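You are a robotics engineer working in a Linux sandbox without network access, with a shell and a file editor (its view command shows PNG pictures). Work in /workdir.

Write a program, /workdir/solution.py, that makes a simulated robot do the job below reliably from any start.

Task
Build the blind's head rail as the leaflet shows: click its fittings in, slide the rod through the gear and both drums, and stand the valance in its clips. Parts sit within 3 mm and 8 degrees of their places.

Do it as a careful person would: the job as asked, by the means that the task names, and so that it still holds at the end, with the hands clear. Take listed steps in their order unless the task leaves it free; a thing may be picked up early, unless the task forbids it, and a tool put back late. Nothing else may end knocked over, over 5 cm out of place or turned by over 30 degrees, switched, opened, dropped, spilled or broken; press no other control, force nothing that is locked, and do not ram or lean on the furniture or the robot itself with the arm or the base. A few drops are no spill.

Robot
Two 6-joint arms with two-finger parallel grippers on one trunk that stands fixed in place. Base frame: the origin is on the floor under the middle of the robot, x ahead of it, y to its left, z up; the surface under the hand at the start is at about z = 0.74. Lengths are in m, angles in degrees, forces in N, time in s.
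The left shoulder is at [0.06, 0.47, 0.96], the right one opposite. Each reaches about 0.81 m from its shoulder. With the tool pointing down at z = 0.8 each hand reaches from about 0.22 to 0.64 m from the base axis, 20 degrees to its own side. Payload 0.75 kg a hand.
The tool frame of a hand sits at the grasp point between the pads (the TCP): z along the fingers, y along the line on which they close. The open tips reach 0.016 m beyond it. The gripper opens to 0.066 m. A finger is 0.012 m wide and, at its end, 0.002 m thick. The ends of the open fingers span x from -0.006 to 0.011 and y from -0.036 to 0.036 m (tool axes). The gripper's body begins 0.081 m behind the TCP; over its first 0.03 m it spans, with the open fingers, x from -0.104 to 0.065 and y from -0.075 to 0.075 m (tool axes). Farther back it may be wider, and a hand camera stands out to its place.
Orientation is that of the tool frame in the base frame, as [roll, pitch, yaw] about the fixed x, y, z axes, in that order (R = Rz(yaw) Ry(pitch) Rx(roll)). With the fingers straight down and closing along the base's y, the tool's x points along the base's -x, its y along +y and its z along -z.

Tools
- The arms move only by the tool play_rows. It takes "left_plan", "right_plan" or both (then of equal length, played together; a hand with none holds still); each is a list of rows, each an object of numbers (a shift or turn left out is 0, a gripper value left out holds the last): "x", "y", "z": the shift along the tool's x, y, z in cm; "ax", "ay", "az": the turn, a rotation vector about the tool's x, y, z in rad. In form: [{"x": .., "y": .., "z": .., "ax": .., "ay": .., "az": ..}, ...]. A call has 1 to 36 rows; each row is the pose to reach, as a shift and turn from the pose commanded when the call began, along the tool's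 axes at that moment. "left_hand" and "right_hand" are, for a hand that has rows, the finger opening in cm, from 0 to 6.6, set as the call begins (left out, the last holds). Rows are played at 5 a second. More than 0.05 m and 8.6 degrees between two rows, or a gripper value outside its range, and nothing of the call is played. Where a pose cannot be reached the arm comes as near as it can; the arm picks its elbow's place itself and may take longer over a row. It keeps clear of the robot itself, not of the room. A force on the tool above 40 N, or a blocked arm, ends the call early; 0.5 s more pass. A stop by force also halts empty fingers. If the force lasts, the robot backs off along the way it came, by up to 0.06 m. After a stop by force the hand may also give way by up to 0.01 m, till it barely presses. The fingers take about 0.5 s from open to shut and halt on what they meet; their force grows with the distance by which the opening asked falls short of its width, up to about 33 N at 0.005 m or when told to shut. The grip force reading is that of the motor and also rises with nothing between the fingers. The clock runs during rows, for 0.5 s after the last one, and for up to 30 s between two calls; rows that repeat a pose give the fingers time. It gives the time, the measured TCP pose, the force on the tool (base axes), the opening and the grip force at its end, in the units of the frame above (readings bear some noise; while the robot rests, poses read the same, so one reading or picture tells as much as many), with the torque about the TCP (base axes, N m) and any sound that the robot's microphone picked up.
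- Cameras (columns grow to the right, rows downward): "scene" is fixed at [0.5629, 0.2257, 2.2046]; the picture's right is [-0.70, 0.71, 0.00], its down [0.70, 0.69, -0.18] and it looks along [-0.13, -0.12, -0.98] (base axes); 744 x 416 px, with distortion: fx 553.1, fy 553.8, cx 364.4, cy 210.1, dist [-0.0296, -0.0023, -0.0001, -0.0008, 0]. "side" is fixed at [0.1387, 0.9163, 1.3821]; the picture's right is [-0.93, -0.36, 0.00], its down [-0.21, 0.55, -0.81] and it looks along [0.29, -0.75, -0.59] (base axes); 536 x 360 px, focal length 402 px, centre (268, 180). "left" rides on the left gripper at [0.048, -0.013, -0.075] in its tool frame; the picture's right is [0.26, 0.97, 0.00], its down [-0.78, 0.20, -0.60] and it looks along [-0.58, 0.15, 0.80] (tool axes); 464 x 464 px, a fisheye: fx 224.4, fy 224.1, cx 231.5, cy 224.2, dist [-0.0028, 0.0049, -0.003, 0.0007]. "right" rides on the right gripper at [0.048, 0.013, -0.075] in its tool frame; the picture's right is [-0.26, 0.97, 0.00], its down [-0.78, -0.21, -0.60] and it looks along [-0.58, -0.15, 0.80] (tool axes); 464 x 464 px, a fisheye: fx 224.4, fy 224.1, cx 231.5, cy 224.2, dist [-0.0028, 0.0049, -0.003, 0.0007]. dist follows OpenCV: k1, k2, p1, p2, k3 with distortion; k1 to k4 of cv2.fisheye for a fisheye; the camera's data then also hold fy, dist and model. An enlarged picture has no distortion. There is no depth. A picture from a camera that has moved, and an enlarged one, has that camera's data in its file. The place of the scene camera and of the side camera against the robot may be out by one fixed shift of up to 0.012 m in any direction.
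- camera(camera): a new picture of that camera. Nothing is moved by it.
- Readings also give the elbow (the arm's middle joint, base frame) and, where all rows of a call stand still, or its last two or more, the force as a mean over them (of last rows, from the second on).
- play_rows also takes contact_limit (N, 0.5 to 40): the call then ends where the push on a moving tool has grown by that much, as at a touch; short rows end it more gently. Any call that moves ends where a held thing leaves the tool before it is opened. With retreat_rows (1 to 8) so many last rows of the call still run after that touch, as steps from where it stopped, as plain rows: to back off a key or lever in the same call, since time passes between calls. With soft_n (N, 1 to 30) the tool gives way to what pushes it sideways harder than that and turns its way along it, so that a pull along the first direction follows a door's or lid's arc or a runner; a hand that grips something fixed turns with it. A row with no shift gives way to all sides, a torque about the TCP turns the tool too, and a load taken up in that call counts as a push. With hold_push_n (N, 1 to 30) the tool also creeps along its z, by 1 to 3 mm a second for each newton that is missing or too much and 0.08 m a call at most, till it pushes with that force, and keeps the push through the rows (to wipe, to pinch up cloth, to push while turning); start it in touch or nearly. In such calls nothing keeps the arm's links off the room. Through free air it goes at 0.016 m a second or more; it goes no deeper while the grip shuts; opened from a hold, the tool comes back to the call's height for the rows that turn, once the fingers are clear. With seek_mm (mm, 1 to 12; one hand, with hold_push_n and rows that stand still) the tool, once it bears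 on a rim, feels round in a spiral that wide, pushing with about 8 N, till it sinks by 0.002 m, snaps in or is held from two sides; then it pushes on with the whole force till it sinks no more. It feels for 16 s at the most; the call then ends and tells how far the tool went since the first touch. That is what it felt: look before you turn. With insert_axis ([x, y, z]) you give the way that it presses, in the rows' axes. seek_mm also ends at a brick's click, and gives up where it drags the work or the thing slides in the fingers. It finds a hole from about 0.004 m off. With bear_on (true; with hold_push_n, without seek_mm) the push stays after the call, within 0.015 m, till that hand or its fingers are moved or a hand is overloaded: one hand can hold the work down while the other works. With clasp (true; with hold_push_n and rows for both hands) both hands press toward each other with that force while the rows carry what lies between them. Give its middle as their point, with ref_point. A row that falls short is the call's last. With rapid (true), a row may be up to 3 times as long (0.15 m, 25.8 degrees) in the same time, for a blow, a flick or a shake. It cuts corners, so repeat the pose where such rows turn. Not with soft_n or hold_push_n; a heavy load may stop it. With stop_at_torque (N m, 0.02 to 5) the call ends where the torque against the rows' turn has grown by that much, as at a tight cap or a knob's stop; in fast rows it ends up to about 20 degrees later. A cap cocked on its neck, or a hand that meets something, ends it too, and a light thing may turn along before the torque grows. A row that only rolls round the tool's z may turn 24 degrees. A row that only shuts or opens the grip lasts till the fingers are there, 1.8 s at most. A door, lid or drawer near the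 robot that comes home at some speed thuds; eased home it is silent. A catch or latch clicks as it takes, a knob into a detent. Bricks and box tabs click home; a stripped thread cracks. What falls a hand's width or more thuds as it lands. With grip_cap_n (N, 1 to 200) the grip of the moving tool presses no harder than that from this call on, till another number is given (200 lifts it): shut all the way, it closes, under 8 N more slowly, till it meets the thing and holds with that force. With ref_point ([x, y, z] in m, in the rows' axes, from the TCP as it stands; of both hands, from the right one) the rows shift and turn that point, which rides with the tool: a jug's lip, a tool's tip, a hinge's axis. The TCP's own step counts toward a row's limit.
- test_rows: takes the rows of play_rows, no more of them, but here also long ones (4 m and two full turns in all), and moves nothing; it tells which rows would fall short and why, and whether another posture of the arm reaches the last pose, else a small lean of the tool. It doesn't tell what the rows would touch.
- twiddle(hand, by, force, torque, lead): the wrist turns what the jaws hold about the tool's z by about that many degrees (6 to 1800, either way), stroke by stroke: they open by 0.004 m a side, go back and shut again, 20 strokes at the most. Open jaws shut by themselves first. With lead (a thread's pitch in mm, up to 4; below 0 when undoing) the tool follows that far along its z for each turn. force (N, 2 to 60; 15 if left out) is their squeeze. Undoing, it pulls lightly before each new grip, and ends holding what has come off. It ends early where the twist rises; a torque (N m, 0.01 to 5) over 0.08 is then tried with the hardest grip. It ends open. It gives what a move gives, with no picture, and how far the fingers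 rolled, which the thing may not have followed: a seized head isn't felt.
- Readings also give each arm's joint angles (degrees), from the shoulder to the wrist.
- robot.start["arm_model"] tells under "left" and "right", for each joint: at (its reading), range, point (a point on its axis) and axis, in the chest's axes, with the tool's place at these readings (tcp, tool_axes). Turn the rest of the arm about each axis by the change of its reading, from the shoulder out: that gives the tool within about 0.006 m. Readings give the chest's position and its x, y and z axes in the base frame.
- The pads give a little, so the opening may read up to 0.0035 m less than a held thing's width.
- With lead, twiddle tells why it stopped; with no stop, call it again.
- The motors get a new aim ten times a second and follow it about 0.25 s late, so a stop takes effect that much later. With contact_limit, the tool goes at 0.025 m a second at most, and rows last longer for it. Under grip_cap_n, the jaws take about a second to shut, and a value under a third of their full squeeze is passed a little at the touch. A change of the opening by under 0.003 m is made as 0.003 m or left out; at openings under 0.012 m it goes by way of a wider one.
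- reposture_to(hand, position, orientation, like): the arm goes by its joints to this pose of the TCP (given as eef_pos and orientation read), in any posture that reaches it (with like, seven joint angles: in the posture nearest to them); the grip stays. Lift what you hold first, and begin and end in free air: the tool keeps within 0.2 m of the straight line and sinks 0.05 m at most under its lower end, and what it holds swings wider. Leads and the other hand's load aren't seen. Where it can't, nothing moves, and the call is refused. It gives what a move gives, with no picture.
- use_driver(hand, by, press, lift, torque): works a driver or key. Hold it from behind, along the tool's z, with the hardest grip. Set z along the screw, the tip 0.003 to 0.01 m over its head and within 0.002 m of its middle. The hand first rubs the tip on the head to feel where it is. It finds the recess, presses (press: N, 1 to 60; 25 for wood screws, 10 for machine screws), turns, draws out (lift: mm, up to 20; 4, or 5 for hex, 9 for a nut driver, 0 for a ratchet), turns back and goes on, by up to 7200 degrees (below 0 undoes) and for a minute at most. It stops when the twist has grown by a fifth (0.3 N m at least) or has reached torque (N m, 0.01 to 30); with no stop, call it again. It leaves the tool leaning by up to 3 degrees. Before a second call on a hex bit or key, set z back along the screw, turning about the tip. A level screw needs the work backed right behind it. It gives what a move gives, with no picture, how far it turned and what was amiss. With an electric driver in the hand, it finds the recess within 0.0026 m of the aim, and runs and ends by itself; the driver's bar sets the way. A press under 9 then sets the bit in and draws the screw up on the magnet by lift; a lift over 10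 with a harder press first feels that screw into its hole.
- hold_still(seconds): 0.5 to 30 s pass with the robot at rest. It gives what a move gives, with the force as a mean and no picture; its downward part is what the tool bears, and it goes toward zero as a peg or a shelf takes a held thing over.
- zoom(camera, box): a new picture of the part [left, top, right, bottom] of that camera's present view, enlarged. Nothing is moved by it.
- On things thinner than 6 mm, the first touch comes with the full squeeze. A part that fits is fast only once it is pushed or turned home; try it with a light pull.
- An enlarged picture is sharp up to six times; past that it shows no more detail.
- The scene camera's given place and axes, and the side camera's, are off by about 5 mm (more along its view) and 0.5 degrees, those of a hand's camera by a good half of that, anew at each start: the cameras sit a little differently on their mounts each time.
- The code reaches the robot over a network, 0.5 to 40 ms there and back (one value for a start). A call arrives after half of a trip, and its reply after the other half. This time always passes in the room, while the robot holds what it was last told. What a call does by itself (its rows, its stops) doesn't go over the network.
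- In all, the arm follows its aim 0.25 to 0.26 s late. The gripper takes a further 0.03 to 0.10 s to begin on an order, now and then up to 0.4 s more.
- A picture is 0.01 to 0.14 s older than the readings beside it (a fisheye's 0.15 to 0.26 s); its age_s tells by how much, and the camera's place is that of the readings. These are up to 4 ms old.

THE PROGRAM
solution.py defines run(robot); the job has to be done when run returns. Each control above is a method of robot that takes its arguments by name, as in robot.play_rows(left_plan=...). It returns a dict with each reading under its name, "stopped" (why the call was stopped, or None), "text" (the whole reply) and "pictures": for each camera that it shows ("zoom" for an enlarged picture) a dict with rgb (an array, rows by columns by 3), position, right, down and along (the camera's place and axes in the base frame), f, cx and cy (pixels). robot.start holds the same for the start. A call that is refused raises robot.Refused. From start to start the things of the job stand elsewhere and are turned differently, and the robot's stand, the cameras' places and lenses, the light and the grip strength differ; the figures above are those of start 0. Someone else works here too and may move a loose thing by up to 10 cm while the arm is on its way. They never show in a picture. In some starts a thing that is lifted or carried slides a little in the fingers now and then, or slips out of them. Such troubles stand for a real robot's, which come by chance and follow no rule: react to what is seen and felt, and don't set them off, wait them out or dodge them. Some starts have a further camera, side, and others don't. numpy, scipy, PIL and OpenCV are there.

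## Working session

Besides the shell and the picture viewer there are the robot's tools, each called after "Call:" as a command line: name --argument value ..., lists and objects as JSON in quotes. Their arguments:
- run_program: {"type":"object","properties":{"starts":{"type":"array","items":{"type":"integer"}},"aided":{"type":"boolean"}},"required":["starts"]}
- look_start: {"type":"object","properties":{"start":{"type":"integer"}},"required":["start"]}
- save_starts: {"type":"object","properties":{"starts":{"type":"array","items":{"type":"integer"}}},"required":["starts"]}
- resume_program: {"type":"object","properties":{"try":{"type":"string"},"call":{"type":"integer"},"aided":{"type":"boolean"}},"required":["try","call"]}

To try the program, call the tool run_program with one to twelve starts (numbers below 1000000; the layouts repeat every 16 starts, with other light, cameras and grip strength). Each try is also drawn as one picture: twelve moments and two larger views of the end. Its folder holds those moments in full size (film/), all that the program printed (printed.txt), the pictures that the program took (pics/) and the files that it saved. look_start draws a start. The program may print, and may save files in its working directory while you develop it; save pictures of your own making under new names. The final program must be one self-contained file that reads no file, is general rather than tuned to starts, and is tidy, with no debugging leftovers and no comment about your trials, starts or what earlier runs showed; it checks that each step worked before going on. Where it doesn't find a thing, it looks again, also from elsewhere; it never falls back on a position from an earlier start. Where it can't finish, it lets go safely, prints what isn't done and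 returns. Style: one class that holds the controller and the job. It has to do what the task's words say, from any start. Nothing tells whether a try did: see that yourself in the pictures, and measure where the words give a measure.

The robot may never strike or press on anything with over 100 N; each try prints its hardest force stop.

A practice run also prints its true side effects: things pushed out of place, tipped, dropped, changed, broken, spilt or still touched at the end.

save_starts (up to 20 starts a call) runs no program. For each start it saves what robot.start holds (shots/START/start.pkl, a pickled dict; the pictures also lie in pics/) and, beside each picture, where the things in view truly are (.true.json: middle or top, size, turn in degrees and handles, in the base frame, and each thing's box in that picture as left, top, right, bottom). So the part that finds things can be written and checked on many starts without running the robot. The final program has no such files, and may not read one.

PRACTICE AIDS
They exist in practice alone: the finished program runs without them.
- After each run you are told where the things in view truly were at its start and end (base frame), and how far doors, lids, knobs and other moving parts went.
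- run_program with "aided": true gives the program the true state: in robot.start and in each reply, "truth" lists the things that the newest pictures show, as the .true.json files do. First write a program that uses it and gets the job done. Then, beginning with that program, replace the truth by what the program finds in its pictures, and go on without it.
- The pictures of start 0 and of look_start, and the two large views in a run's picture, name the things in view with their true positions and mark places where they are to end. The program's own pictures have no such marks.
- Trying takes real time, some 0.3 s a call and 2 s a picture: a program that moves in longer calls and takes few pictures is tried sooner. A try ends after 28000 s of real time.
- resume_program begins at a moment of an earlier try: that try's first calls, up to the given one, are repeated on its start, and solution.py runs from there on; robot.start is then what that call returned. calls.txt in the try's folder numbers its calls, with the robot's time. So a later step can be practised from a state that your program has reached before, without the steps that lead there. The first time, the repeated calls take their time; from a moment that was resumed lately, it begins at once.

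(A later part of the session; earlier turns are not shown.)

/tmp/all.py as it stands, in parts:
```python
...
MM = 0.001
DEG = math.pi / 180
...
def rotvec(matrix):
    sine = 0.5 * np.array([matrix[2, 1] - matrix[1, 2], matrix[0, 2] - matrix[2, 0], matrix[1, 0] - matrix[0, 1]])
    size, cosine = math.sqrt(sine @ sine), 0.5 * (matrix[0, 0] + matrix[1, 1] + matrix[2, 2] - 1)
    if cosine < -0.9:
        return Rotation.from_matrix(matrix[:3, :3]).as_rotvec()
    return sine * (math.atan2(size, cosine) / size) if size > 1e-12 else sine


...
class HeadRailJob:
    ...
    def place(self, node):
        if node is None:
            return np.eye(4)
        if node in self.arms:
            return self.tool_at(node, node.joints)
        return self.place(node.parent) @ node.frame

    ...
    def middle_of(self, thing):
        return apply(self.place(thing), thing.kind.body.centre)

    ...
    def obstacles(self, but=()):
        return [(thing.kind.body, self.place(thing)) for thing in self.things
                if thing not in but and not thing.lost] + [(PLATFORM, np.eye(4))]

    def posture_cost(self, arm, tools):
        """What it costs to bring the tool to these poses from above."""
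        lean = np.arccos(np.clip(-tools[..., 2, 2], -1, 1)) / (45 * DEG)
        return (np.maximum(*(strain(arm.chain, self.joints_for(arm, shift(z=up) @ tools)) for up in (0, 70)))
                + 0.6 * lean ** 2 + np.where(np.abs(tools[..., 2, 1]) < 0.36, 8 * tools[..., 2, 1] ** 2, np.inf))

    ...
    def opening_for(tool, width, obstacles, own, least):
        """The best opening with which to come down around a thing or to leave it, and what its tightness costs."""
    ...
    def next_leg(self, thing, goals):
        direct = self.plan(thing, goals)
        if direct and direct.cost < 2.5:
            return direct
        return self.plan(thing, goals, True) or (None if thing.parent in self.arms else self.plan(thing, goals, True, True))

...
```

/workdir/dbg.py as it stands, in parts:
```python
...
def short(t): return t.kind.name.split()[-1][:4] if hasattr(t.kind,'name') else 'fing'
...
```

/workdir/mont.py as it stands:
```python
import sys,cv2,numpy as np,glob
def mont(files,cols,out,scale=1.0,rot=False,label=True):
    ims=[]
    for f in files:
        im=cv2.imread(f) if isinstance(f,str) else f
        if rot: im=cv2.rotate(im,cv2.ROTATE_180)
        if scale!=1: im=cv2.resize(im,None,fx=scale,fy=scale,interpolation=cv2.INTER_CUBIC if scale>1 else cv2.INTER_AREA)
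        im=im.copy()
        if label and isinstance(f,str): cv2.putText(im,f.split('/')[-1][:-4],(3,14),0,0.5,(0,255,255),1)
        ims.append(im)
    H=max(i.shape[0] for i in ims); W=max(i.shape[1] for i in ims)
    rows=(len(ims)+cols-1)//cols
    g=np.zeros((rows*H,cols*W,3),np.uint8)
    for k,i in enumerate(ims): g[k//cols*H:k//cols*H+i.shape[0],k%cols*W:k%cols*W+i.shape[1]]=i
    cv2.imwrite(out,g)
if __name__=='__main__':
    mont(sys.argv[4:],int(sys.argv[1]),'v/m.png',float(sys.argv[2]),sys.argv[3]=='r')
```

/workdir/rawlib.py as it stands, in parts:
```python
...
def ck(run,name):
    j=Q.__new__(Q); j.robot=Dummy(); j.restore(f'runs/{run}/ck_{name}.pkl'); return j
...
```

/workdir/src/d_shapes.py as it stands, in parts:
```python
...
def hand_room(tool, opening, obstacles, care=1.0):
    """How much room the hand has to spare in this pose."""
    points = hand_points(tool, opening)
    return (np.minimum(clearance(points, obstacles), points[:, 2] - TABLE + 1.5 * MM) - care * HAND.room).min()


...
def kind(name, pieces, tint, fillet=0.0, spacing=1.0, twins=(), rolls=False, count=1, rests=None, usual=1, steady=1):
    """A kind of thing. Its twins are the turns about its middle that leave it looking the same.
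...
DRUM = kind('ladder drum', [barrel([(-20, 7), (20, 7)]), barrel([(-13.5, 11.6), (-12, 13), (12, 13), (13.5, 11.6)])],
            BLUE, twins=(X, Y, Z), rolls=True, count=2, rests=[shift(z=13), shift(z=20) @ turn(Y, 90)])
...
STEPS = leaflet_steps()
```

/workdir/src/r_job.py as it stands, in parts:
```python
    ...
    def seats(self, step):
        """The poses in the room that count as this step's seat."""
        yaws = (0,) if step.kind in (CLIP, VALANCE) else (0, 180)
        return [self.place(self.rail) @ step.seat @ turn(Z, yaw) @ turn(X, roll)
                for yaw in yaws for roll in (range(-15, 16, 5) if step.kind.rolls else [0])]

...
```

```bash
cd /workdir && cat src/r_job.py src/y_run.py dbg.py
```

```text
    # ------------------------------------------------------------ lowering parts into the rail

    def seats(self, step):
        """The poses in the room that count as this step's seat."""
        yaws = (0,) if step.kind in (CLIP, VALANCE) else (0, 180)
        return [self.place(self.rail) @ step.seat @ turn(Z, yaw) @ turn(X, roll)
                for yaw in yaws for roll in (range(-15, 16, 5) if step.kind.rolls else [0])]

    def offset(self, thing, base, seat):
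        """How far the thing's middle is from this seat on the base, in mm along the base's axes."""
        centre = thing.kind.body.centre
        return (apply(self.relative(thing, base), centre) - apply(seat, centre)) / MM

    def click_home(self, arm, thing, base, seat):
        """Presses the held thing down ever harder till it clicks.

        An end plate looks alike either way up but clicks only one way, so one that is down in silence is upside down.
        """
        clicks = self.clicks
        for force in (22, 30, 36):
            self.bear_down(arm, force, self.middle_of(thing))
            self.ease(arm)
            if self.clicks > clicks:
                return
        if thing.kind is PLATE and self.offset(thing, base, seat)[2] < 1.5:
            thing.frame, arm.way_back.frame = (frame @ PLATE.twins[1] for frame in (thing.frame, arm.way_back.frame))
            self.loosen(base, (2, 2, 0, 0, 0, 0.5))
            raise RuntimeError('it does not click this way up')

    def insert(self, thing, leg, base, gates, clicks=False):
        """Lowers the held thing onto the base gate by gate. Where it catches, it is lifted, measured anew and tried again."""
        arm, seat, before = leg.arm, inverse(self.place(base)) @ leg.frame, self.clicks

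        def goal(along, aside, height):
            return self.place(base) @ shift(along, aside * np.sign(seat[1, 1]), height) @ seat @ inverse(thing.frame)

        def passes(height, aside, feel, last):
            self.glide(arm, goal(feel[0], feel[1] + aside, height + 5), 8 * MM, thing.frame[:3, 3])
            self.check_hold(arm)
            self.look(arm, [thing, base], None if thing.kind.long else self.middle_of(thing) - 0.015 * Z)
            self.sink(arm, goal(feel[0], feel[1] + aside, -1 if last else height - 6), 3 * MM, thing.frame[:3, 3])
            reached = self.offset(thing, base, seat)[2]
            if not (last and clicks):
                return reached < (3 if last else height - 2.5)
            if reached < 6 and self.clicks == before:
                self.click_home(arm, thing, base, seat)
            return reached < 6 and self.clicks > before

        self.go_to(arm, goal(0, gates[0][1], 0))
        if not self.look(arm, [base, thing])[0]:
            raise RuntimeError(f'the {base.kind.name} is not where it was')
        for gate in gates:
            for feel in FEELERS:
                if passes(*gate, 1.2 * np.array(feel), gate is gates[-1]):
                    break
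                self.loosen(base, (1, 1, 0, 0, 0, 0.2))
                self.loosen(thing, (1, 0.1, 1, 0.5, 0.1 / thing.kind.body.radius, 0.5), TIP[:3, 3])
            else:
                raise RuntimeError(f'the {thing.kind.name} does not go in')
        self.let_go(arm, leg.release)
        self.loosen(base, (0.5, 0.5, 0, 0, 0, 0.15))
        self.restate(thing, base, seat, (1, 0.5, 0.5, 1, 0.3, 0.2) if thing.kind.long else (1, 1, 1.5, 2, 2, 2))
        self.rise(arm)
        return self.look(arm, [thing, base], None if thing.kind.long else self.middle_of(thing))[0]

    def bring(self, thing, leg, goals):
        """Takes the thing leg by leg until it is held for the last one, and gives that leg."""
        for _ in range(7):
            self.pick(thing, leg)
            leg = self.next_leg(thing, goals())
            if leg is None:
                break
            if leg.final:
                return leg
            if leg.hangs:
                self.insert(thing, leg, self.thing_of(BOARD), FIN_GATES)
            else:
                self.put_down(thing, leg)
            leg = self.next_leg(thing, goals())
            if leg is None:
                break
        raise RuntimeError(f'no way was found to bring the {thing.kind.name} on')

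    def make_room(self, thing, goals):
        """Puts the loose things that stand in this one's way aside, until there is a way."""
        blockers, sweep = self.in_the_way(thing, goals)
        for other in blockers:
            places = self.places_aside(other, sweep)
            leg = self.next_leg(other, places) if places else None
            if leg:
                self.put_down(other, self.bring(other, leg, lambda: places))
                if self.next_leg(thing, goals):
                    return

    def choose(self, step):
        """The loose thing that is easiest to bring to this step's seat, and the first leg of its way."""
        loose = [thing for thing in self.things if thing.kind is step.kind and thing.step is None]
        for remedy in (lambda thing: thing.lost and self.search(thing), lambda thing: self.inspect(thing, self.middle_of(thing)),
                       lambda thing: thing.lost or self.make_room(thing, self.seats(step))):
            for thing in loose:
                remedy(thing)
            ways = [(thing, self.next_leg(thing, self.seats(step))) for thing in loose if not thing.lost]
            if any(leg for _, leg in ways):
                return min((way for way in ways if way[1]), key=lambda way: way[1].cost)
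        raise RuntimeError(f'no way was found to bring {step.name} to its place')

    def fit_part(self, step):
        thing, leg = self.choose(step)
        shown = self.insert(thing, self.bring(thing, leg, lambda: self.seats(step)), self.rail, step.gates, step.clicks)
        if not step.clicks:
            middle = None if thing.kind.long else self.middle_of(thing)
            thing.lost = not (shown or self.look(self.hover_over(self.middle_of(thing)), [thing, self.rail], middle)[0])
            if thing.lost or np.linalg.norm(self.offset(thing, self.rail, step.seat)) > 2.5:
                raise RuntimeError(f'{step.name} is not in its place')
        thing.step = step

    # ------------------------------------------------------------ the rod

    def rod_tip(self, rod):
        """How far along the rail the rod's front end is, in mm."""
        return apply(self.relative(rod, self.rail), ROD_TIP * MM * X)[0] / MM

    def easiest(self, arm, ways, but=()):
        """The index of the easiest of these ways for the shut hand; a way is a list of poses that it goes through."""
        costs, obstacles = self.posture_cost(arm, ways).sum(1), self.obstacles(but)
        for k in np.argsort(costs):
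            if np.isfinite(costs[k]) and min(hand_room(shift(z=4) @ tool, 0, obstacles) for tool in ways[k]) > 2 * MM:
                return k
        raise RuntimeError(f'the {arm.name} hand finds no room at the rail')

    def hold_rail(self, arm):
        """Holds the light rail down on the table with shut fingers, so that the rod doesn't drag it along."""
        if not arm.bearing:
            press = RAIL_PRESSES[self.easiest(arm, self.place(self.rail) @ RAIL_PRESSES[:, None])]
            self.go_to(arm, self.place(self.rail) @ press, alone=False)
            self.locate_rail(arm)
            self.glide(arm, shift(z=15) @ self.place(self.rail) @ press, opening=0)
            self.sink(arm, shift(z=-1) @ self.place(self.rail) @ press, 4 * MM)
            self.bear_down(arm, 15, apply(self.place(arm), TIP[:3, 3]))

    def locate_rail(self, arm):
        """Measures the rail anew, with the parts in it, which show best how far it has slid lengthwise."""
        self.loosen(self.rail, (1.5, 4, 0, 0, 0, 0.3))
        if not self.look(arm, [self.rail], more=5)[0]:
            self.rail.lost = True
            raise RuntimeError('the head rail is not where it was')

    def slide(self, arm, tip, feel=(0, 0), step=6 * MM):
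        """Moves the held rod along the holes' axis until its front end is this far along the rail. Gives how far it got."""
        rod = arm.held
        roll = rotvec(self.relative(rod, self.rail)[:3, :3])[0] / DEG
        self.glide(arm, self.place(self.rail) @ shift(tip - ROD_TIP, feel[0], ROD_AXIS + feel[1]) @ turn(X, roll) @ inverse(rod.frame),
                   step, apply(rod.frame, ROD_TIP * MM * X))
        return self.rod_tip(rod)

    def watch_rod(self, arm):
        """Measures the held rod against the rail. The fingers hide its front end, so the other hand looks too."""
        rod = arm.held
        self.loosen(self.rail, (0.5, 1.5, 0, 0, 0, 0.15))
        self.loosen(rod, (0.3, 0.1, 0.3, 0.1, 0.3, 0.2), TIP[:3, 3])
        self.look(arm, [rod, self.rail])
        self.look(self.other(arm), [rod, self.rail], apply(self.place(rod), (0.15, 0, 0)))

    @staticmethod
    def creep(advance, hole, until):
        """Feels the rod into a drum and on, in short steps: a hard push on a rod that sticks would unlatch the fittings."""
        reached = advance(hole - 4, (0, 0))
        for feel in 1.7 * np.array(FEELERS * 3):
            if reached < hole + 3:
                advance(hole - 10, feel)
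                reached = hole - 1
            while True:
                before, reached = reached, advance(min(reached + 10, until), feel)
                if reached > until - 7:
                    return
                if reached < before + 4.5:
                    break
        raise RuntimeError('the tilt rod sticks at a drum')

    def thread(self, arm):
        """Slides the held rod through the gear under the other hand's eye, then through the left drum with the rail held."""
        rod, (gear, drum, _) = arm.held, HOLES
        for feel in 2 * np.array(FEELERS):
            self.slide(arm, gear - 10)
            self.watch_rod(arm)
            for tip in (gear - 4, gear + 12):
                self.slide(arm, tip, feel, 3 * MM)
            self.watch_rod(arm)
            if self.rod_tip(rod) > gear + 6:
                break
        else:
            raise RuntimeError('the tilt rod catches at the gear')
        self.slide(arm, drum - 15)
        self.watch_rod(arm)
        self.hold_rail(self.other(arm))
        self.creep(lambda tip, feel: self.slide(arm, tip, feel, 4 * MM), drum,
                   gear - 20 + ROD_TIP - (inverse(rod.frame) @ TIP)[0, 3] / MM)

    def start_rod(self, rod):
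        """Takes the rod and slides it in from the left till the fingers are at the gear. If that fails, it is drawn out again."""
        if rod.lost:
            self.search(rod)
        lined_up = self.place(self.rail) @ shift(HOLES[0] - 15 - ROD_TIP, 0, ROD_AXIS)
        leg = self.plan(rod, [lined_up @ turn(X, roll) for roll in range(-45, 46, 15)])
        if leg is None:
            raise RuntimeError('no way was found to bring the tilt rod to the gear')
        self.pick(rod, leg)
        arm, other = leg.arm, self.other(leg.arm)
        self.go_to(arm, leg.frame @ inverse(rod.frame))
        self.go_to(other, self.viewpoint(other, apply(self.place(self.rail), (-0.2, 0, 0))), alone=False)
        self.locate_rail(other)
        self.check_hold(arm)
        self.look(other, [rod, self.rail])
        try:
            self.slide(arm, HOLES[0] - 15)
            self.thread(arm)
        finally:
            tip = self.rod_tip(rod)
            if tip > HOLES[1] + 60:
                self.ease(arm)
                self.let_go(arm, 0.02)
                self.restate(rod, self.rail, shift(tip - ROD_TIP, 0, ROD_AXIS), (2, 1, 1, 0, 1, 1))
            else:
                self.slide(arm, HOLES[0] - 15)

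    def push_rod(self, rod, home):
        """Pushes the rod's rear end with shut fingers till its front end, beyond the right drum, stops at the cord lock.

        The soft arm falls behind its aim where the rod stops, and runs on to its aim if it has slipped past the rod.
        """
        arm, start = self.arms[0], self.rod_tip(rod) - 20

        def behind(tip, aside=0.0, up=0.0):
            return self.place(self.rail) @ shift(tip - 2 * ROD_TIP, aside, ROD_AXIS + up)

        def push(tip, feel=(0, 0)):
            self.glide(arm, behind(tip, *feel) @ way, 4 * MM)
            return (inverse(behind(0)) @ self.place(arm) @ inverse(way))[0, 3] / MM

        way = ROD_PUSHES[self.easiest(arm, np.array([behind(start), behind(home)]) @ ROD_PUSHES[:, None], [rod])]
        self.hold_rail(self.other(arm))
        self.go_to(arm, behind(start) @ way, alone=False)
        self.look(arm, [rod, self.rail])
        aside = apply(self.relative(rod, self.rail), -ROD_TIP * MM * X)[1] / MM
        self.glide(arm, behind(start, aside, 20) @ way, opening=0)
        self.sink(arm, behind(start, aside) @ way, 5 * MM)
        push(start + 22, (aside, 0))
        self.creep(push, HOLES[2], HOLES[2] + 35)
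        push(home - 20)
        self.look(arm, [self.rail, self.thing_of(GEAR)], more=0)
        reached = push(home + 5)
        push(reached - 10)
        self.rise(arm)
        if not home - 3 < reached < home + 2.5:
            raise RuntimeError('the tilt rod does not go all the way in')

    def fit_rod(self, step):
        rod = self.thing_of(ROD)
        if rod.parent is not self.rail:
            self.start_rod(rod)
        self.push_rod(rod, step.seat[0, 3] / MM + ROD_TIP)
        self.restate(rod, self.rail, step.seat, (1, 0.5, 0.5, 0, 0.2, 0.2))
        self.rise(self.arms[1])
        self.locate_rail(self.arms[0])
        rod.step = step

    # ------------------------------------------------------------ the whole job

    def shift_rail(self):
        """Slides the empty rail a little way along the table, if its seats are at the edge of the arms' reach."""
        move, start = self.rail_move(), self.place(self.rail)
        leg = None if move is None else self.plan(self.rail, [pose(move) @ start])
        if leg:
            self.grasp(self.rail, leg)
            try:
                self.glide(leg.arm, pose(move) @ self.place(leg.arm), 4 * MM)
            finally:
                self.let_go(leg.arm, leg.release)
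                self.sighted(self.rail, leg.arm.camera, pose(move) @ start, (3, 3, 0.1, 0.1, 0.1, 1.5))
                self.rise(leg.arm)
            self.look(leg.arm, [self.rail])

    def prepare(self):
        for arm in self.arms:
            self.take_over(arm)
        self.survey()
        if self.rail.lost:
            self.search(self.rail)
        self.table_marks = np.vstack([apply(frame, body.corners) for body, frame in self.obstacles()[:-1]])
        for arm in self.arms:
            self.calibrate(arm)
        self.shift_rail()

    def carry_out(self, step):
        """Does one step of the leaflet. After a trouble it tidies up, looks at the table afresh and tries again."""
        for tries in range(8):
            try:
                if tries:
                    self.recover()
                    if not any(thing.lost for thing in self.things if thing.kind is step.kind):
                        self.survey()
                    if self.rail.lost:
                        self.search(self.rail)
                return self.fit_rod(step) if step.kind is ROD else self.fit_part(step)
            except (RuntimeError, self.robot.Refused) as trouble:
                print(f'While fitting {step.name}: {trouble}.')
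        raise RuntimeError(f'{step.name} could not be fitted')

    def run(self):
        try:
            self.prepare()
            for step in STEPS:
                self.carry_out(step)
        except Exception as trouble:
            print(f'Giving up: {trouble}.')
        try:
            self.recover()
            for arm in self.arms:
                self.park(arm)
        except Exception as trouble:
            print(f'The hands could not be cleared: {trouble}.')
        undone = [step.name for step in STEPS if not any(thing.step is step for thing in self.things)]
        print(f'Not done: {", ".join(undone)}.' if undone else 'The head rail is built.')


def run(robot):
    HeadRailJob(robot).run()
import pickle,time,traceback,os,io,sys
np.set_printoptions(precision=1,suppress=True,linewidth=200)
KN={k.name:k for k in FITTINGS+[RAIL,BOARD,REST,LEAFLET,ROD,VALANCE]}
KN.update({s.name:s for s in STEPS})
class Proxy:
    def __init__(s,robot): s.r=robot; s.n=0; s.start=robot.start; s.Refused=robot.Refused; s.t=0; s.f=open('calls.log','w'); s.truth=None
    def __getattr__(s,name):
        def call(**k):
            r=getattr(s.r,name)(**k); s.n+=1; s.t=r.get('time',s.t); s.truth=r.get('truth',s.truth)
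            s.f.write(f'--- {s.n} {name}\n'+r['text']+'\n'); s.f.flush(); return r
        return call
def short(t): return t.kind.name.split()[-1][:4] if hasattr(t.kind,'name') else 'fing'
class J(HeadRailJob):
    save_pics=True
    def log(s,*a): s.lf.write(f'{s.robot.t:6.1f} c{s.robot.n} '+' '.join(str(x) for x in a)+'\n'); s.lf.flush()
    def __init__(s,robot):
        s.lf=open('log.txt','w'); s.npic=0; os.makedirs('ov',exist_ok=True); super().__init__(Proxy(robot))
    def read(s,reply):
        r=super().read(reply)
        for l in reply['text'].splitlines():
            if l.startswith('heard'): s.log('  SOUND',l)
        if reply.get('stopped'): s.log('STOP',reply['stopped'])
        return r
    def measure(s,picture,camera,things,*a,**k):
        before=[s.relative(t,camera) for t in things]; g=super().measure(picture,camera,things,*a,**k)
        if things and things[0].at is None: return g
        s.npic+=1; C=s.place(camera)
        s.log(f'  look{s.npic}',' '.join(f'{short(t)}{getattr(t,"found",0)*100:.0f}'+(f'{C[:3,:3]@gap(s.relative(t,camera),b)[:3]/MM}' if k<2 else '') for k,(t,b) in enumerate(zip(things,before))))
        if s.save_pics:
            items=[(t.kind.body,s.relative(t,camera)) for t in things]+[(b,inverse(C)@f) for b,f in s.screens(camera,things)]
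            im=(255*(np.clip(picture['rgb'][...,::-1],0,255)/255.)**0.75).astype(np.uint8); im=cv2.resize(im,None,fx=2,fy=2,interpolation=cv2.INTER_CUBIC)
            for k in range(len(things)):
                e=edge_samples(picture,items,k,4,1500)
                for u,v in (project(picture,apply(items[k][1],e.points))+0.5)*2-0.5: cv2.circle(im,(int(u*16),int(v*16)),14,[(0,255,0),(0,0,255),(255,0,255),(0,255,255),(255,255,0)][k%5],-1,cv2.LINE_AA,4)
            cv2.imwrite(f'ov/{s.npic:03d}.jpg',im)
        return g
    def err(s,arm,tool): return gap(s.place(arm)@TIP,tool@TIP)/DOUBT_UNITS
    def notice_shift(s,picture,camera,thing):
        b=thing.frame.copy(); super().notice_shift(picture,camera,thing)
        if not np.array_equal(b,thing.frame): s.log('  SHIFT',short(thing),'held' if thing.parent in s.arms else '',gap(thing.frame,b)/DOUBT_UNITS)
    def sink(s,arm,tool,*a,**k):
        n=s.robot.n; e=s.err(arm,tool); super().sink(arm,tool,*a,**k); s.log('  sink',s.robot.n-n,e[:3],'->',s.err(arm,tool),round(arm.drag[1]/DEG,2))
    def set_fingers(s,arm,o): super().set_fingers(arm,o); s.log(f'  fingers {o/MM:.1f} -> {arm.width/MM:.1f}')
    def bear_down(s,arm,force,*a,**k):
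        T=s.place(arm); r=super().bear_down(arm,force,*a,**k); s.log('  bear',force,s.err(arm,T)); return r
    def pick(s,thing,leg):
        s.log('PICK',short(thing),leg.arm.name,f'w{leg.width/MM:.0f} o{leg.opening/MM:.0f} tw{np.linalg.norm(leg.twist)/DEG:.0f} legs{leg.legs} cost{leg.cost:.1f}',s.middle_of(thing)/MM,'z',(s.place(thing)@leg.grip)[:3,2]*10); super().pick(thing,leg)
        s.log('  in hand',gap(inverse(TIP)@thing.frame@leg.grip@TIP,np.eye(4))/DOUBT_UNITS)
    def put_down(s,thing,leg): s.log('PUT',short(thing),leg.frame[:3,3]/MM); super().put_down(thing,leg)
    def offset(s,thing,base,seat):
        r=super().offset(thing,base,seat); s.log('  offset',r,rotvec(s.relative(thing,base)[:3,:3]@seat[:3,:3].T)/DEG); return r
    def make_room(s,thing,goals): s.log('MAKE ROOM',short(thing)); super().make_room(thing,goals)
    def shift_rail(s): s.log('RAIL at',s.place(s.rail)[:3,3]/MM); super().shift_rail(); s.log('RAIL now',s.place(s.rail)[:3,3]/MM)
    def insert(s,thing,leg,*a):
        s.log('INSERT',short(thing),'on',short(a[0]),f'release{leg.release/MM:.0f}','z',(leg.frame@inverse(thing.frame))[:3,2]*10); r=super().insert(thing,leg,*a); s.log('  seated',r,thing.frame[:3,3]/MM,rotvec(thing.frame[:3,:3])/DEG); return r
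    def slide(s,arm,tip,*a):
        r=super().slide(arm,tip,*a); s.log('  slide',round(tip),apply(s.relative(arm.held,s.rail),ROD_TIP*MM*X)/MM,rotvec(s.relative(arm.held,s.rail)[:3,:3])/DEG); return r
    def watch_rod(s,arm):
        super().watch_rod(arm); s.log('  watched',apply(s.relative(arm.held,s.rail),ROD_TIP*MM*X)/MM)
    def push_rod(s,rod,home):
        s.log('PUSH',round(s.rod_tip(rod),1)); s.pushing=True
        try: super().push_rod(rod,home)
        finally: s.pushing=False
    def glide(s,arm,tool,*a,**k):
        super().glide(arm,tool,*a,**k)
        if getattr(s,'pushing',0): B=inverse(s.place(s.rail)); s.log('  glide',arm.name,(B@tool@TIP)[:3,3]/MM,'->',(B@s.place(arm)@TIP)[:3,3]/MM)
    def hold_rail(s,arm):
        super().hold_rail(arm); T=s.relative(arm,s.rail)@TIP; s.log('HOLD',T[:3,3]/MM,'z',T[:3,2]*10)
    def locate_rail(s,arm):
        b=s.place(s.rail); super().locate_rail(arm); s.log('  rail moved',gap(s.place(s.rail),b)/DOUBT_UNITS)
    def survey(s):
        s.log('SURVEY'); super().survey(); s.log('  lost',[short(t) for t in s.things if t.lost])
    def take_note(s,thing,seen,camera):
        if s.robot.t>40: s.log('  NOTE',short(thing),s.middle_of(thing)/MM,'->',apply(seen.frame,seen.kind.body.centre)/MM,'up',seen.frame[2,:3],f'f{seen.found:.2f} c{seen.colour:.2f} m{seen.merit:.1f}')
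        super().take_note(thing,seen,camera)
    def inspect(s,thing,spot):
        s.log('INSPECT',short(thing),spot/MM); r=super().inspect(thing,spot); s.log('  ->',r); return r
    def recover(s): s.log('TROUBLE',getattr(s,'last','')); super().recover()
    def fit_part(s,step):
        try: return super().fit_part(step)
        except Exception as e: s.last=str(e); raise
    def fit_rod(s,step):
        try: return super().fit_rod(step)
        except Exception as e: s.last=str(e); raise
    def fit(s,picture,camera,things):
        s.nfit=getattr(s,'nfit',0)+1; return super().fit(picture,camera,things)
    def snap(s,camera,box=None):
        p=super().snap(camera,box); os.makedirs('raw',exist_ok=True); cv2.imwrite(f'raw/{s.robot.n:04d}.png',p['rgb'][...,::-1])
        node=s.scene if camera=='scene' else s.arms[camera=='right'].camera
        if node is not s.scene:
            with open(f'raw/{s.robot.n:04d}.pkl','wb') as f: s.pickler(f).dump(dict({k:v for k,v in s.__dict__.items() if k not in('robot','lf','table_marks')},shot=({k:v for k,v in p.items() if k!='rgb'},node)))
        return p
    def pickler(s,f):
        for a in s.arms: a.lens=dict(a.lens,rgb=np.zeros(a.lens['rgb'].shape[:2]+(0,)))
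        class P(pickle.Pickler):
            def persistent_id(p,o): return next((n for n,k in KN.items() if k is o),None) if isinstance(o,Record) else None
        return P(f)
    def checkpoint(s,name):
        with open(f'ck_{name}.pkl','wb') as f: s.pickler(f).dump({k:v for k,v in s.__dict__.items() if k not in('robot','lf')})
        s.log('CHECKPOINT',name,'rail',s.place(s.rail)[:3,3]/MM)
    def restore(s,fn):
        class U(pickle.Unpickler):
            def persistent_load(p,n): return KN[n]
        s.__dict__.update(U(open(fn,'rb')).load())
        for a in s.arms: a.bearing=getattr(a,'bearing',False)
```

```bash
cd /workdir && cat rawlib.py ed.py ovm.py && ls runs | tail -30 && cat > h12.py <<'E'
from rawlib import *
import time
j=ck('024_start48','s4')
step=STEPS[5]
for t in j.things: print(t.kind.name, t.lost, t.step and t.step.name, j.middle_of(t)/MM)
for t in j.things:
    if t.kind is DRUM and t.step is None:
        t0=time.time(); leg=j.next_leg(t,j.seats(step)); print(leg and (leg.arm.name,leg.cost,leg.legs), time.time()-t0)
E
python3 h12.py
```

```text
from dev import *
exec(open('/workdir/dbg.py').read())
class Dummy: t=0; n=0
class Q(J):
    save_pics=False
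    def log(s,*a):
        if getattr(s,'verbose',0): print(*a)
def raw(run,n):
    j=Q.__new__(Q); j.robot=Dummy(); j.restore(f'runs/{run}/raw/{n:04d}.pkl'); p,node=j.shot
    p=dict(p,rgb=cv2.imread(f'runs/{run}/raw/{n:04d}.png')[...,::-1].copy()); return j,p,node
def ck(run,name):
    j=Q.__new__(Q); j.robot=Dummy(); j.restore(f'runs/{run}/ck_{name}.pkl'); return j
np.set_printoptions(precision=2,suppress=True,linewidth=200)
def sub(f,a,b,n=1):
    p='/workdir/src/'+f; s=open(p).read(); assert s.count(a)>=1,(f,a); assert n!=1 or s.count(a)==1,(f,a,s.count(a)); open(p,'w').write(s.replace(a,b))
def between(f,a,b,new):
    p='/workdir/src/'+f; s=open(p).read(); i=s.index(a); j=s.index(b,i) if b else len(s); open(p,'w').write(s[:i]+new+s[j:])
import sys,cv2
from mont import mont
run=sys.argv[1]; size=int(sys.argv[2]); cols=int(sys.argv[3]); ims=[]
for n in sys.argv[4:]:
    crop=n.endswith('c'); n=n.rstrip('c')
    im=cv2.imread(f'runs/{run}/raw/{int(n[1:]):04d}.png' if n[0]=='r' else f'runs/{run}/ov/{int(n):03d}.jpg')
    if crop: h,w=im.shape[:2]; im=im[h//4:3*h//4,w//4:3*w//4]
    im=cv2.resize(im,(size,size*im.shape[0]//im.shape[1]),interpolation=cv2.INTER_AREA if im.shape[1]>size else cv2.INTER_CUBIC); cv2.putText(im,n,(3,14),0,0.5,(0,255,255),1); ims.append(im)
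mont(ims,cols,'v/m.png')
018_start24
018_start25
019_start24
020_start24
021_start24
021_start25
021_start29
022_start25
023_start37
023_start39
023_start40
023_start41
023_start44
023_start45
023_start46
023_start47
024_start48
024_start49
024_start50
024_start51
024_start52
024_start53
024_start54
024_start55
024_start56
024_start57
024_start58
024_start59
025_start51
026_start51
head rail False None [505.37  78.98 761.43]
board False None [380.67 180.6  759.91]
rest False None [607.77 118.1  752.84]
leaflet False None [760.13  90.35 868.54]
tilt rod False None [583.59 116.31 758.99]
valance False None [626.14 118.99 771.64]
tilt gear False the tilt gear [505.77 251.13 760.36]
cord lock False the cord lock [505.19 -88.94 759.69]
drum cradle False the left drum cradle [505.76 179.44 761.08]
drum cradle False the right drum cradle [505.16 -20.3  761.11]
ladder drum False the left ladder drum [505.16 179.08 764.05]
ladder drum False None [365.63 -16.97 752.99]
drum cover False None [ 395.61 -228.48  749.86]
drum cover False None [ 378.64 -110.1   749.87]
end plate False None [297.63 -66.04 745.49]
end plate False None [ 482.37 -203.72  745.51]
valance clip False None [308.02  84.86 747.92]
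valance clip False None [425.31 274.39 751.49]
valance clip False None [439.57   2.59 747.92]
None 3.607771873474121
```

```bash
cd /workdir && ls runs/024_start48 runs/024_start48/film | head -40; tail -50 runs/024_start48/log.txt
```

```text
runs/024_start48:
calls.log
calls.txt
ck_prep.pkl
ck_s0.pkl
ck_s1.pkl
ck_s2.pkl
ck_s3.pkl
ck_s4.pkl
film
film.png
log.txt
ov
pics
printed.txt
raw
solution.py

runs/024_start48/film:
00_0s.png
01_56s.png
02_82s.png
03_126s.png
04_182s.png
05_255s.png
06_325s.png
07_460s.png
08_606s.png
09_708s.png
10_753s.png
11_821s.png
 637.8 c281   look54 rail45[-0.2 -0.3 -0.2] boar64[-0.2 -0.3 -0.3] vala54
 637.8 c283   NOTE drum [365.2 -16.4 753. ] -> [365.3 -16.4 753. ] up [-0. -0.  1.] f0.57 c0.86 m3.7
 637.8 c284   look55 drum60[ 0.1 -0.1  0. ] rail67[0.2 0.  0.1] boar70 cove71
 637.8 c284   -> True
 637.8 c284 MAKE ROOM drum
 637.8 c284 TROUBLE no way was found to bring the right ladder drum to its place
 651.8 c286 SURVEY
 662.3 c298   lost []
 662.3 c298 INSPECT drum [365.2 -16.5 753. ]
 682.6 c301   look56 rail47[-0.1 -0.2 -0.1] boar64[-0.1 -0.2 -0.1] vala55
 682.6 c303   NOTE drum [365.2 -16.4 753. ] -> [365.4 -16.4 753. ] up [-0. -0.  1.] f0.57 c0.86 m3.6
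 682.6 c304   look57 drum59[0.1 0.  0.1] rail63[0.2 0.  0.1] boar69 cove71
 682.6 c304   -> True
 682.6 c304 MAKE ROOM drum
 682.6 c304 TROUBLE no way was found to bring the right ladder drum to its place
 697.3 c306 SURVEY
 707.6 c318   lost []
 707.6 c318 INSPECT drum [365.3 -16.4 753. ]
 728.1 c321   look58 rail46[-0.3  0.2 -0.2] boar65[-0.3  0.1 -0.2] vala57
 728.1 c323   NOTE drum [365.3 -16.4 753. ] -> [365.3 -16.4 753. ] up [-0. -0.  1.] f0.57 c0.86 m3.6
 728.1 c324   look59 drum59[-0.   0.   0.1] rail67[0.2 0.  0.1] boar67 cove71
 728.1 c324   -> True
 728.1 c324 MAKE ROOM drum
 728.1 c324 TROUBLE no way was found to bring the right ladder drum to its place
 742.9 c326 SURVEY
 753.2 c338   lost []
 753.2 c338 INSPECT drum [365.1 -16.4 753. ]
 774.3 c341   look60 rail47[-1.  -1.2 -1. ] boar65[-1.  -1.2 -1.1] vala56
 774.3 c343   NOTE drum [365.1 -16.3 753. ] -> [366.8 -14.3 753. ] up [-0. -0.  1.] f0.57 c0.87 m3.6
 774.3 c344   look61 drum61[ 0.4  0.4 -0.9] rail63[ 1.6  1.3 -0.4] boar53 cove71
 774.3 c344   -> True
 774.3 c344 MAKE ROOM drum
 774.3 c344 TROUBLE no way was found to bring the right ladder drum to its place
 789.3 c346 SURVEY
 799.6 c358   lost []
 799.6 c358 INSPECT drum [365.6 -15.2 753. ]
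 820.2 c361   look62 rail48[-0.2 -0.   0.4] boar64[-0.3 -0.2  0.3] vala60
 820.2 c363   NOTE drum [365.6 -15.2 753. ] -> [365.  -16.3 753. ] up [-0. -0.  1.] f0.57 c0.87 m3.6
 820.2 c364   look63 drum60[-0.1 -0.   0.2] rail65[-0.1 -0.1  0.3] boar67 cove70
 820.2 c364   -> True
 820.2 c364 MAKE ROOM drum
 820.2 c364 Traceback (most recent call last):
  File "solution.py", line 2064, in run
    for k,step in enumerate(STEPS): j.carry_out(step); j.checkpoint(f's{k}')
                                    ~~~~~~~~~~~^^^^^^
  File "solution.py", line 1941, in carry_out
    raise RuntimeError(f'{step.name} could not be fitted')
RuntimeError: the right ladder drum could not be fitted

 820.2 c364 real 1183.1019189357758 cpu 204.881528656
```

```bash
cd /workdir && cat > h12.py <<'E'
from rawlib import *
import time
j=ck('024_start48','s4')
step=STEPS[5]
t=[t for t in j.things if t.kind is DRUM and t.step is None][0]
print(j.place(t))
obs=j.obstacles([t])
G=DRUM.grips
print(len(G.tools))
for name,frames in (('here',[j.place(t)]),('seat',j.seats(step))):
  for arm in j.arms:
    rows=[]
    for f in frames:
        c=j.posture_cost(arm,f@G.tools)
        for k in np.flatnonzero(np.isfinite(c)):
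            o=j.opening_for(f@G.tools[k],G.widths[k],obs,(DRUM.body,f),5*MM if name=='here' else 3*MM)
            rows.append((c[k],o[0],k,G.widths[k],hand_room(f@G.tools[k],G.widths[k],obs),(f@G.tools[k])[:3,2],(f@G.tools[k])[:3,1]))
    print(name,arm.name,len(rows),sum(np.isfinite(r[1]) for r in rows))
    for r in sorted(rows,key=lambda r:r[0]+min(r[1],10))[:6]: print('  ',r)
E
python3 h12.py
```

```text
[[-0.97 -0.25  0.    0.37]
 [ 0.25 -0.97 -0.   -0.02]
 [ 0.   -0.    1.    0.75]
 [ 0.    0.    0.    1.  ]]
192
here left 49 26
   (np.float64(0.14711020867541852), -0.016, np.int64(26), np.float64(0.026000000000000002), np.float64(0.010043589496956327), array([ 0.25, -0.06, -0.97]), array([-0.25, -0.97, -0.  ]))
   (np.float64(0.1557081992098217), -0.016, np.int64(134), np.float64(0.04), np.float64(0.01004210671391975), array([-0.06, -0.25, -0.97]), array([-0.97,  0.25,  0.  ]))
   (np.float64(0.16879194253421947), -0.016, np.int64(70), np.float64(0.026000000000000002), np.float64(0.010069465388129637), array([ 0.25, -0.06, -0.97]), array([0.25, 0.97, 0.  ]))
   (np.float64(0.17751219641334845), -0.016, np.int64(154), np.float64(0.04), np.float64(0.010067988038553298), array([-0.06, -0.25, -0.97]), array([ 0.97, -0.25, -0.  ]))
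   (np.float64(0.18423612074605883), -0.016, np.int64(27), np.float64(0.026000000000000002), np.float64(0.009453378547431944), array([ 0.37, -0.09, -0.92]), array([-0.25, -0.97, -0.  ]))
   (np.float64(0.19176254046894328), -0.016, np.int64(135), np.float64(0.04), np.float64(0.009451930733302248), array([-0.09, -0.37, -0.92]), array([-0.97,  0.25,  0.  ]))
here right 49 36
   (np.float64(0.03143543415323375), -0.016, np.int64(131), np.float64(0.04), np.float64(0.010721364396704623), array([ 0.03,  0.13, -0.99]), array([-0.97,  0.25,  0.  ]))
   (np.float64(0.06666975859136266), -0.016, np.int64(130), np.float64(0.04), np.float64(0.010067931415575103), array([ 0.06,  0.25, -0.97]), array([-0.97,  0.25,  0.  ]))
   (np.float64(0.07369745461902197), -0.016, np.int64(25), np.float64(0.026000000000000002), np.float64(0.010709888559234436), array([ 0.13, -0.03, -0.99]), array([-0.25, -0.97, -0.  ]))
   (np.float64(0.08147796040799397), -0.016, np.int64(71), np.float64(0.026000000000000002), np.float64(0.010722935006278132), array([ 0.13, -0.03, -0.99]), array([0.25, 0.97, 0.  ]))
   (np.float64(0.09583371369232667), -0.016, np.int64(24), np.float64(0.026000000000000002), np.float64(0.011440159250196756), array([-0.,  0., -1.]), array([-0.25, -0.97, -0.  ]))
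   (np.float64(0.10809758355673736), -0.016, np.int64(26), np.float64(0.026000000000000002), np.float64(0.010043589496956327), array([ 0.25, -0.06, -0.97]), array([-0.25, -0.97, -0.  ]))
seat left 238 0
   (np.float64(0.9240722249185469), inf, np.int64(76), np.float64(0.026000000000000002), np.float64(-0.0014007750006899133), array([ 0.07, -0.5 , -0.86]), array([-1.  ,  0.  , -0.09]))
   (np.float64(0.9240722249185469), inf, np.int64(28), np.float64(0.026000000000000002), np.float64(-0.0014007750006899099), array([ 0.07, -0.5 , -0.86]), array([-1.  ,  0.  , -0.09]))
   (np.float64(0.9322181997357819), inf, np.int64(76), np.float64(0.026000000000000002), np.float64(-0.001373992272601713), array([ 0.15, -0.5 , -0.85]), array([-0.99,  0.  , -0.17]))
   (np.float64(0.9322181997357819), inf, np.int64(28), np.float64(0.026000000000000002), np.float64(-0.0013739922726017095), array([ 0.15, -0.5 , -0.85]), array([-0.99,  0.  , -0.17]))
   (np.float64(0.9406911663136153), inf, np.int64(77), np.float64(0.026000000000000002), np.float64(-0.0019851126454292697), array([ 0.07, -0.61, -0.79]), array([-1.  ,  0.  , -0.09]))
   (np.float64(0.9406911663136153), inf, np.int64(29), np.float64(0.026000000000000002), np.float64(-0.0019851126454292697), array([ 0.07, -0.61, -0.79]), array([-1.  ,  0.  , -0.09]))
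seat right 482 0
   (np.float64(0.49193024865162094), inf, np.int64(27), np.float64(0.026000000000000002), np.float64(-0.0017201625042604987), array([ 0.08,  0.38, -0.92]), array([ 1.  , -0.  ,  0.09]))
   (np.float64(0.49193024865162094), inf, np.int64(75), np.float64(0.026000000000000002), np.float64(-0.0017201625042604918), array([ 0.08,  0.38, -0.92]), array([ 1.  , -0.  ,  0.09]))
   (np.float64(0.5158828894640377), inf, np.int64(28), np.float64(0.026000000000000002), np.float64(-0.0024625478017342023), array([ 0.08,  0.5 , -0.86]), array([ 1.  , -0.  ,  0.09]))
   (np.float64(0.5158828894640377), inf, np.int64(76), np.float64(0.026000000000000002), np.float64(-0.0024625478017342023), array([ 0.08,  0.5 , -0.86]), array([ 1.  , -0.  ,  0.09]))
   (np.float64(0.5334983317102868), inf, np.int64(68), np.float64(0.026000000000000002), np.float64(-0.0023010195858969504), array([ 0.08,  0.5 , -0.86]), array([-1.  ,  0.  , -0.09]))
   (np.float64(0.5334983317102868), inf, np.int64(20), np.float64(0.026000000000000002), np.float64(-0.0023010195858969504), array([ 0.08,  0.5 , -0.86]), array([-1.  ,  0.  , -0.09]))
```

```bash
cd /workdir && cat > h12.py <<'E'
from rawlib import *
import time
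j=ck('024_start48','s4')
step=STEPS[5]
for t in j.things:
    if t.step: print(t.step.name,t.frame[:3,3]/MM,rotvec(t.frame[:3,:3])/DEG)
print(j.place(j.rail))
t=[t for t in j.things if t.kind is DRUM and t.step is None][0]
G=DRUM.grips
f=j.seats(step)[3]
for k in range(len(G.tools)):
    T=f@G.tools[k]
    if T[2,2]<-0.9 and G.widths[k]<0.03:
        print(k,T[:3,2],[(short(o),round(hand_room(T,G.widths[k],[(o.kind.body,j.place(o))])/MM,1),round(hand_room(T,G.widths[k]+0.0035,[(o.kind.body,j.place(o))])/MM,1)) for o in j.things if o is not t and hand_room(T,G.widths[k],[(o.kind.body,j.place(o))])<0.004])
E
python3 h12.py; grep -n "INSERT drum\|seated" runs/024_start*/log.txt | grep -A1 "INSERT drum" | head -60
```

```text
the tilt gear [-172.08   -0.04    3.4 ] [-0.39 -0.24 -0.13]
the cord lock [168.03   0.1    3.64] [-0.09 -0.42 -0.97]
the left drum cradle [-100.53    0.49    3.62] [ 0.96  0.22 -0.1 ]
the right drum cradle [99.38  0.09  3.62] [ 0.38 -0.32 -1.57]
the left ladder drum [-100.09   -0.4    23.88] [0.37 0.17 0.56]
[[-0.    1.    0.    0.51]
 [-1.   -0.    0.    0.08]
 [ 0.   -0.    1.    0.74]
 [ 0.    0.    0.    1.  ]]
21 [-0.   -0.38 -0.92] [('rail', np.float64(1.1), np.float64(-0.7)), ('crad', np.float64(-0.6), np.float64(-0.5))]
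22 [-0.   -0.26 -0.97] [('rail', np.float64(1.4), np.float64(1.2)), ('crad', np.float64(1.1), np.float64(1.0))]
23 [-0.   -0.13 -0.99] [('rail', np.float64(3.0), np.float64(1.2)), ('crad', np.float64(2.9), np.float64(3.0))]
24 [-0. -0. -1.] [('rail', np.float64(3.0), np.float64(1.2)), ('crad', np.float64(2.2), np.float64(2.3))]
25 [-0.    0.13 -0.99] [('rail', np.float64(2.9), np.float64(1.2)), ('crad', np.float64(0.5), np.float64(0.5))]
26 [-0.    0.26 -0.97] [('rail', np.float64(1.1), np.float64(0.5)), ('crad', np.float64(-1.6), np.float64(-1.6))]
27 [-0.    0.38 -0.92] [('rail', np.float64(0.8), np.float64(-0.7)), ('crad', np.float64(-1.7), np.float64(-1.7))]
69 [-0.    0.38 -0.92] [('rail', np.float64(1.1), np.float64(-0.7)), ('crad', np.float64(-1.7), np.float64(-1.7))]
70 [-0.    0.26 -0.97] [('rail', np.float64(1.4), np.float64(1.2)), ('crad', np.float64(-0.1), np.float64(-0.1))]
71 [-0.    0.13 -0.99] [('rail', np.float64(3.0), np.float64(1.2)), ('crad', np.float64(1.8), np.float64(1.7))]
72 [-0. -0. -1.] [('rail', np.float64(3.0), np.float64(1.2)), ('crad', np.float64(2.5), np.float64(2.5))]
73 [-0.   -0.13 -0.99] [('rail', np.float64(2.9), np.float64(1.2)), ('crad', np.float64(0.6), np.float64(0.6))]
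74 [-0.   -0.26 -0.97] [('rail', np.float64(1.1), np.float64(0.5)), ('crad', np.float64(-1.4), np.float64(-1.4))]
75 [-0.   -0.38 -0.92] [('rail', np.float64(0.8), np.float64(-0.7)), ('crad', np.float64(-2.5), np.float64(-2.5))]
runs/024_start48/log.txt:129: 454.8 c204 INSERT drum on rail release28 z [ -0.  -0. -10.]
runs/024_start48/log.txt:136: 476.3 c216   seated True [-100.1   -0.4   23.9] [0.4 0.2 0.6]
--
runs/024_start49/log.txt:122: 434.1 c198 INSERT drum on rail release28 z [ 0.   1.3 -9.9]
runs/024_start49/log.txt:129: 448.9 c206   seated True [-100.6   -0.5   23.9] [ 0.  -0.3  1.1]
runs/024_start49/log.txt:148: 519.8 c232 INSERT drum on rail release28 z [ 0.   1.2 -9.9]
runs/024_start49/log.txt:155: 539.7 c243   seated True [99.1  0.3 23.5] [-0.1  0.3 -0.5]
--
runs/024_start50/log.txt:143: 490.9 c224 INSERT drum on rail release28 z [  0.  -0. -10.]
runs/024_start50/log.txt:150: 510.6 c233   seated True [-100.4    0.5   24.5] [-0.5  0.2  0.2]
runs/024_start50/log.txt:159: 530.9 c244 INSERT drum on rail release30 z [ 0.  -2.6 -9.7]
runs/024_start50/log.txt:166: 548.8 c253   seated True [98.9 -0.4 24.3] [-0.2  0.3  0.2]
--
runs/024_start51/log.txt:112: 360.7 c166 INSERT drum on rail release28 z [ 0.   1.3 -9.9]
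runs/024_start51/log.txt:119: 382.6 c175   seated True [-98.7   0.   23.8] [0.2 0.3 0.7]
runs/024_start51/log.txt:138: 449.9 c202 INSERT drum on rail release28 z [ 0.   1.3 -9.9]
runs/024_start51/log.txt:145: 470.0 c213   seated True [99.9 -0.4 23.9] [-0.1  0.3  0. ]
--
runs/024_start52/log.txt:129: 429.4 c202 INSERT drum on rail release28 z [  0.  -0. -10.]
runs/024_start52/log.txt:136: 445.9 c210   seated True [-99.9   0.   22.5] [-0.2  0.6  0.8]
runs/024_start52/log.txt:155: 483.1 c233 INSERT drum on rail release31 z [-0.  -2.5 -9.7]
runs/024_start52/log.txt:162: 501.4 c243   seated True [99.1  0.3 24.4] [ 0.1 -0.   1. ]
--
runs/024_start53/log.txt:133: 429.0 c199 INSERT drum on rail release28 z [ 0.   1.2 -9.9]
runs/024_start53/log.txt:140: 449.1 c208   seated True [-99.7  -0.4  24. ] [0.1 0.3 0.8]
runs/024_start53/log.txt:149: 471.3 c219 INSERT drum on rail release28 z [ 0.   1.3 -9.9]
runs/024_start53/log.txt:156: 493.0 c228   seated True [100.   -0.1  24. ] [0.1 0.  0.2]
--
runs/024_start54/log.txt:139: 453.0 c210 INSERT drum on rail release28 z [ 0.  -1.3 -9.9]
runs/024_start54/log.txt:146: 468.4 c218   seated True [-99.6  -0.2  24.3] [-0.2  0.   0.3]
runs/024_start54/log.txt:185: 576.3 c270 INSERT drum on rail release30 z [-0.   2.5 -9.7]
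runs/024_start54/log.txt:193: 594.2 c281   seated True [100.    0.6  23.6] [-0.1  0.3 -0.2]
--
runs/024_start55/log.txt:135: 372.3 c189 INSERT drum on rail release30 z [  0.   0. -10.]
runs/024_start55/log.txt:142: 394.6 c201   seated True [-100.4    0.6   24.2] [-0.5  0.1  0.5]
runs/024_start55/log.txt:161: 441.6 c227 INSERT drum on rail release28 z [  0.    0.1 -10. ]
runs/024_start55/log.txt:168: 460.1 c236   seated True [99.1 -0.1 24.1] [-0.5 -0.   0.6]
--
runs/024_start56/log.txt:127: 462.6 c204 INSERT drum on rail release28 z [ -0.   0. -10.]
runs/024_start56/log.txt:134: 486.2 c216   seated True [-99.7   0.2  23.6] [ 0.1 -0.2  0.1]
runs/024_start56/log.txt:164: 576.9 c258 INSERT drum on rail release28 z [ 0.   1.2 -9.9]
runs/024_start56/log.txt:171: 594.6 c268   seated True [99.7 -0.3 23.2] [-0.1  0.3 -0.4]
--
runs/024_start57/log.txt:139: 451.2 c235 INSERT drum on rail release30 z [ -0.    0.1 -10. ]
runs/024_start57/log.txt:146: 466.8 c243   seated True [-99.8   0.3  24.3] [ 0.4 -0.4  0.1]
runs/024_start57/log.txt:165: 508.6 c266 INSERT drum on rail release28 z [ 0.  -1.2 -9.9]
runs/024_start57/log.txt:172: 524.9 c275   seated True [99.7 -0.1 24.1] [-0.3  0.1  0.4]
--
runs/024_start58/log.txt:138: 495.2 c229 INSERT drum on rail release30 z [-0.  -2.6 -9.7]
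runs/024_start58/log.txt:145: 514.6 c239   seated True [-99.5   0.5  23.8] [-0.4 -0.2 -0. ]
runs/024_start58/log.txt:174: 601.0 c281 INSERT drum on rail release28 z [ 0.1  2.6 -9.7]
runs/024_start58/log.txt:181: 618.0 c292   seated True [100.    0.2  24.1] [-0.2  0.3  0.2]
--
runs/024_start59/log.txt:149: 546.0 c238 INSERT drum on rail release28 z [-0.  -1.3 -9.9]
runs/024_start59/log.txt:156: 568.0 c250   seated True [-100.3    0.4   24.5] [-0.3  0.2  0.9]
runs/024_start59/log.txt:185: 646.7 c287 INSERT drum on rail release30 z [-0.   1.3 -9.9]
runs/024_start59/log.txt:192: 669.3 c299   seated True [99.1 -0.3 23.1] [-0.  -0.4 -0.3]
```

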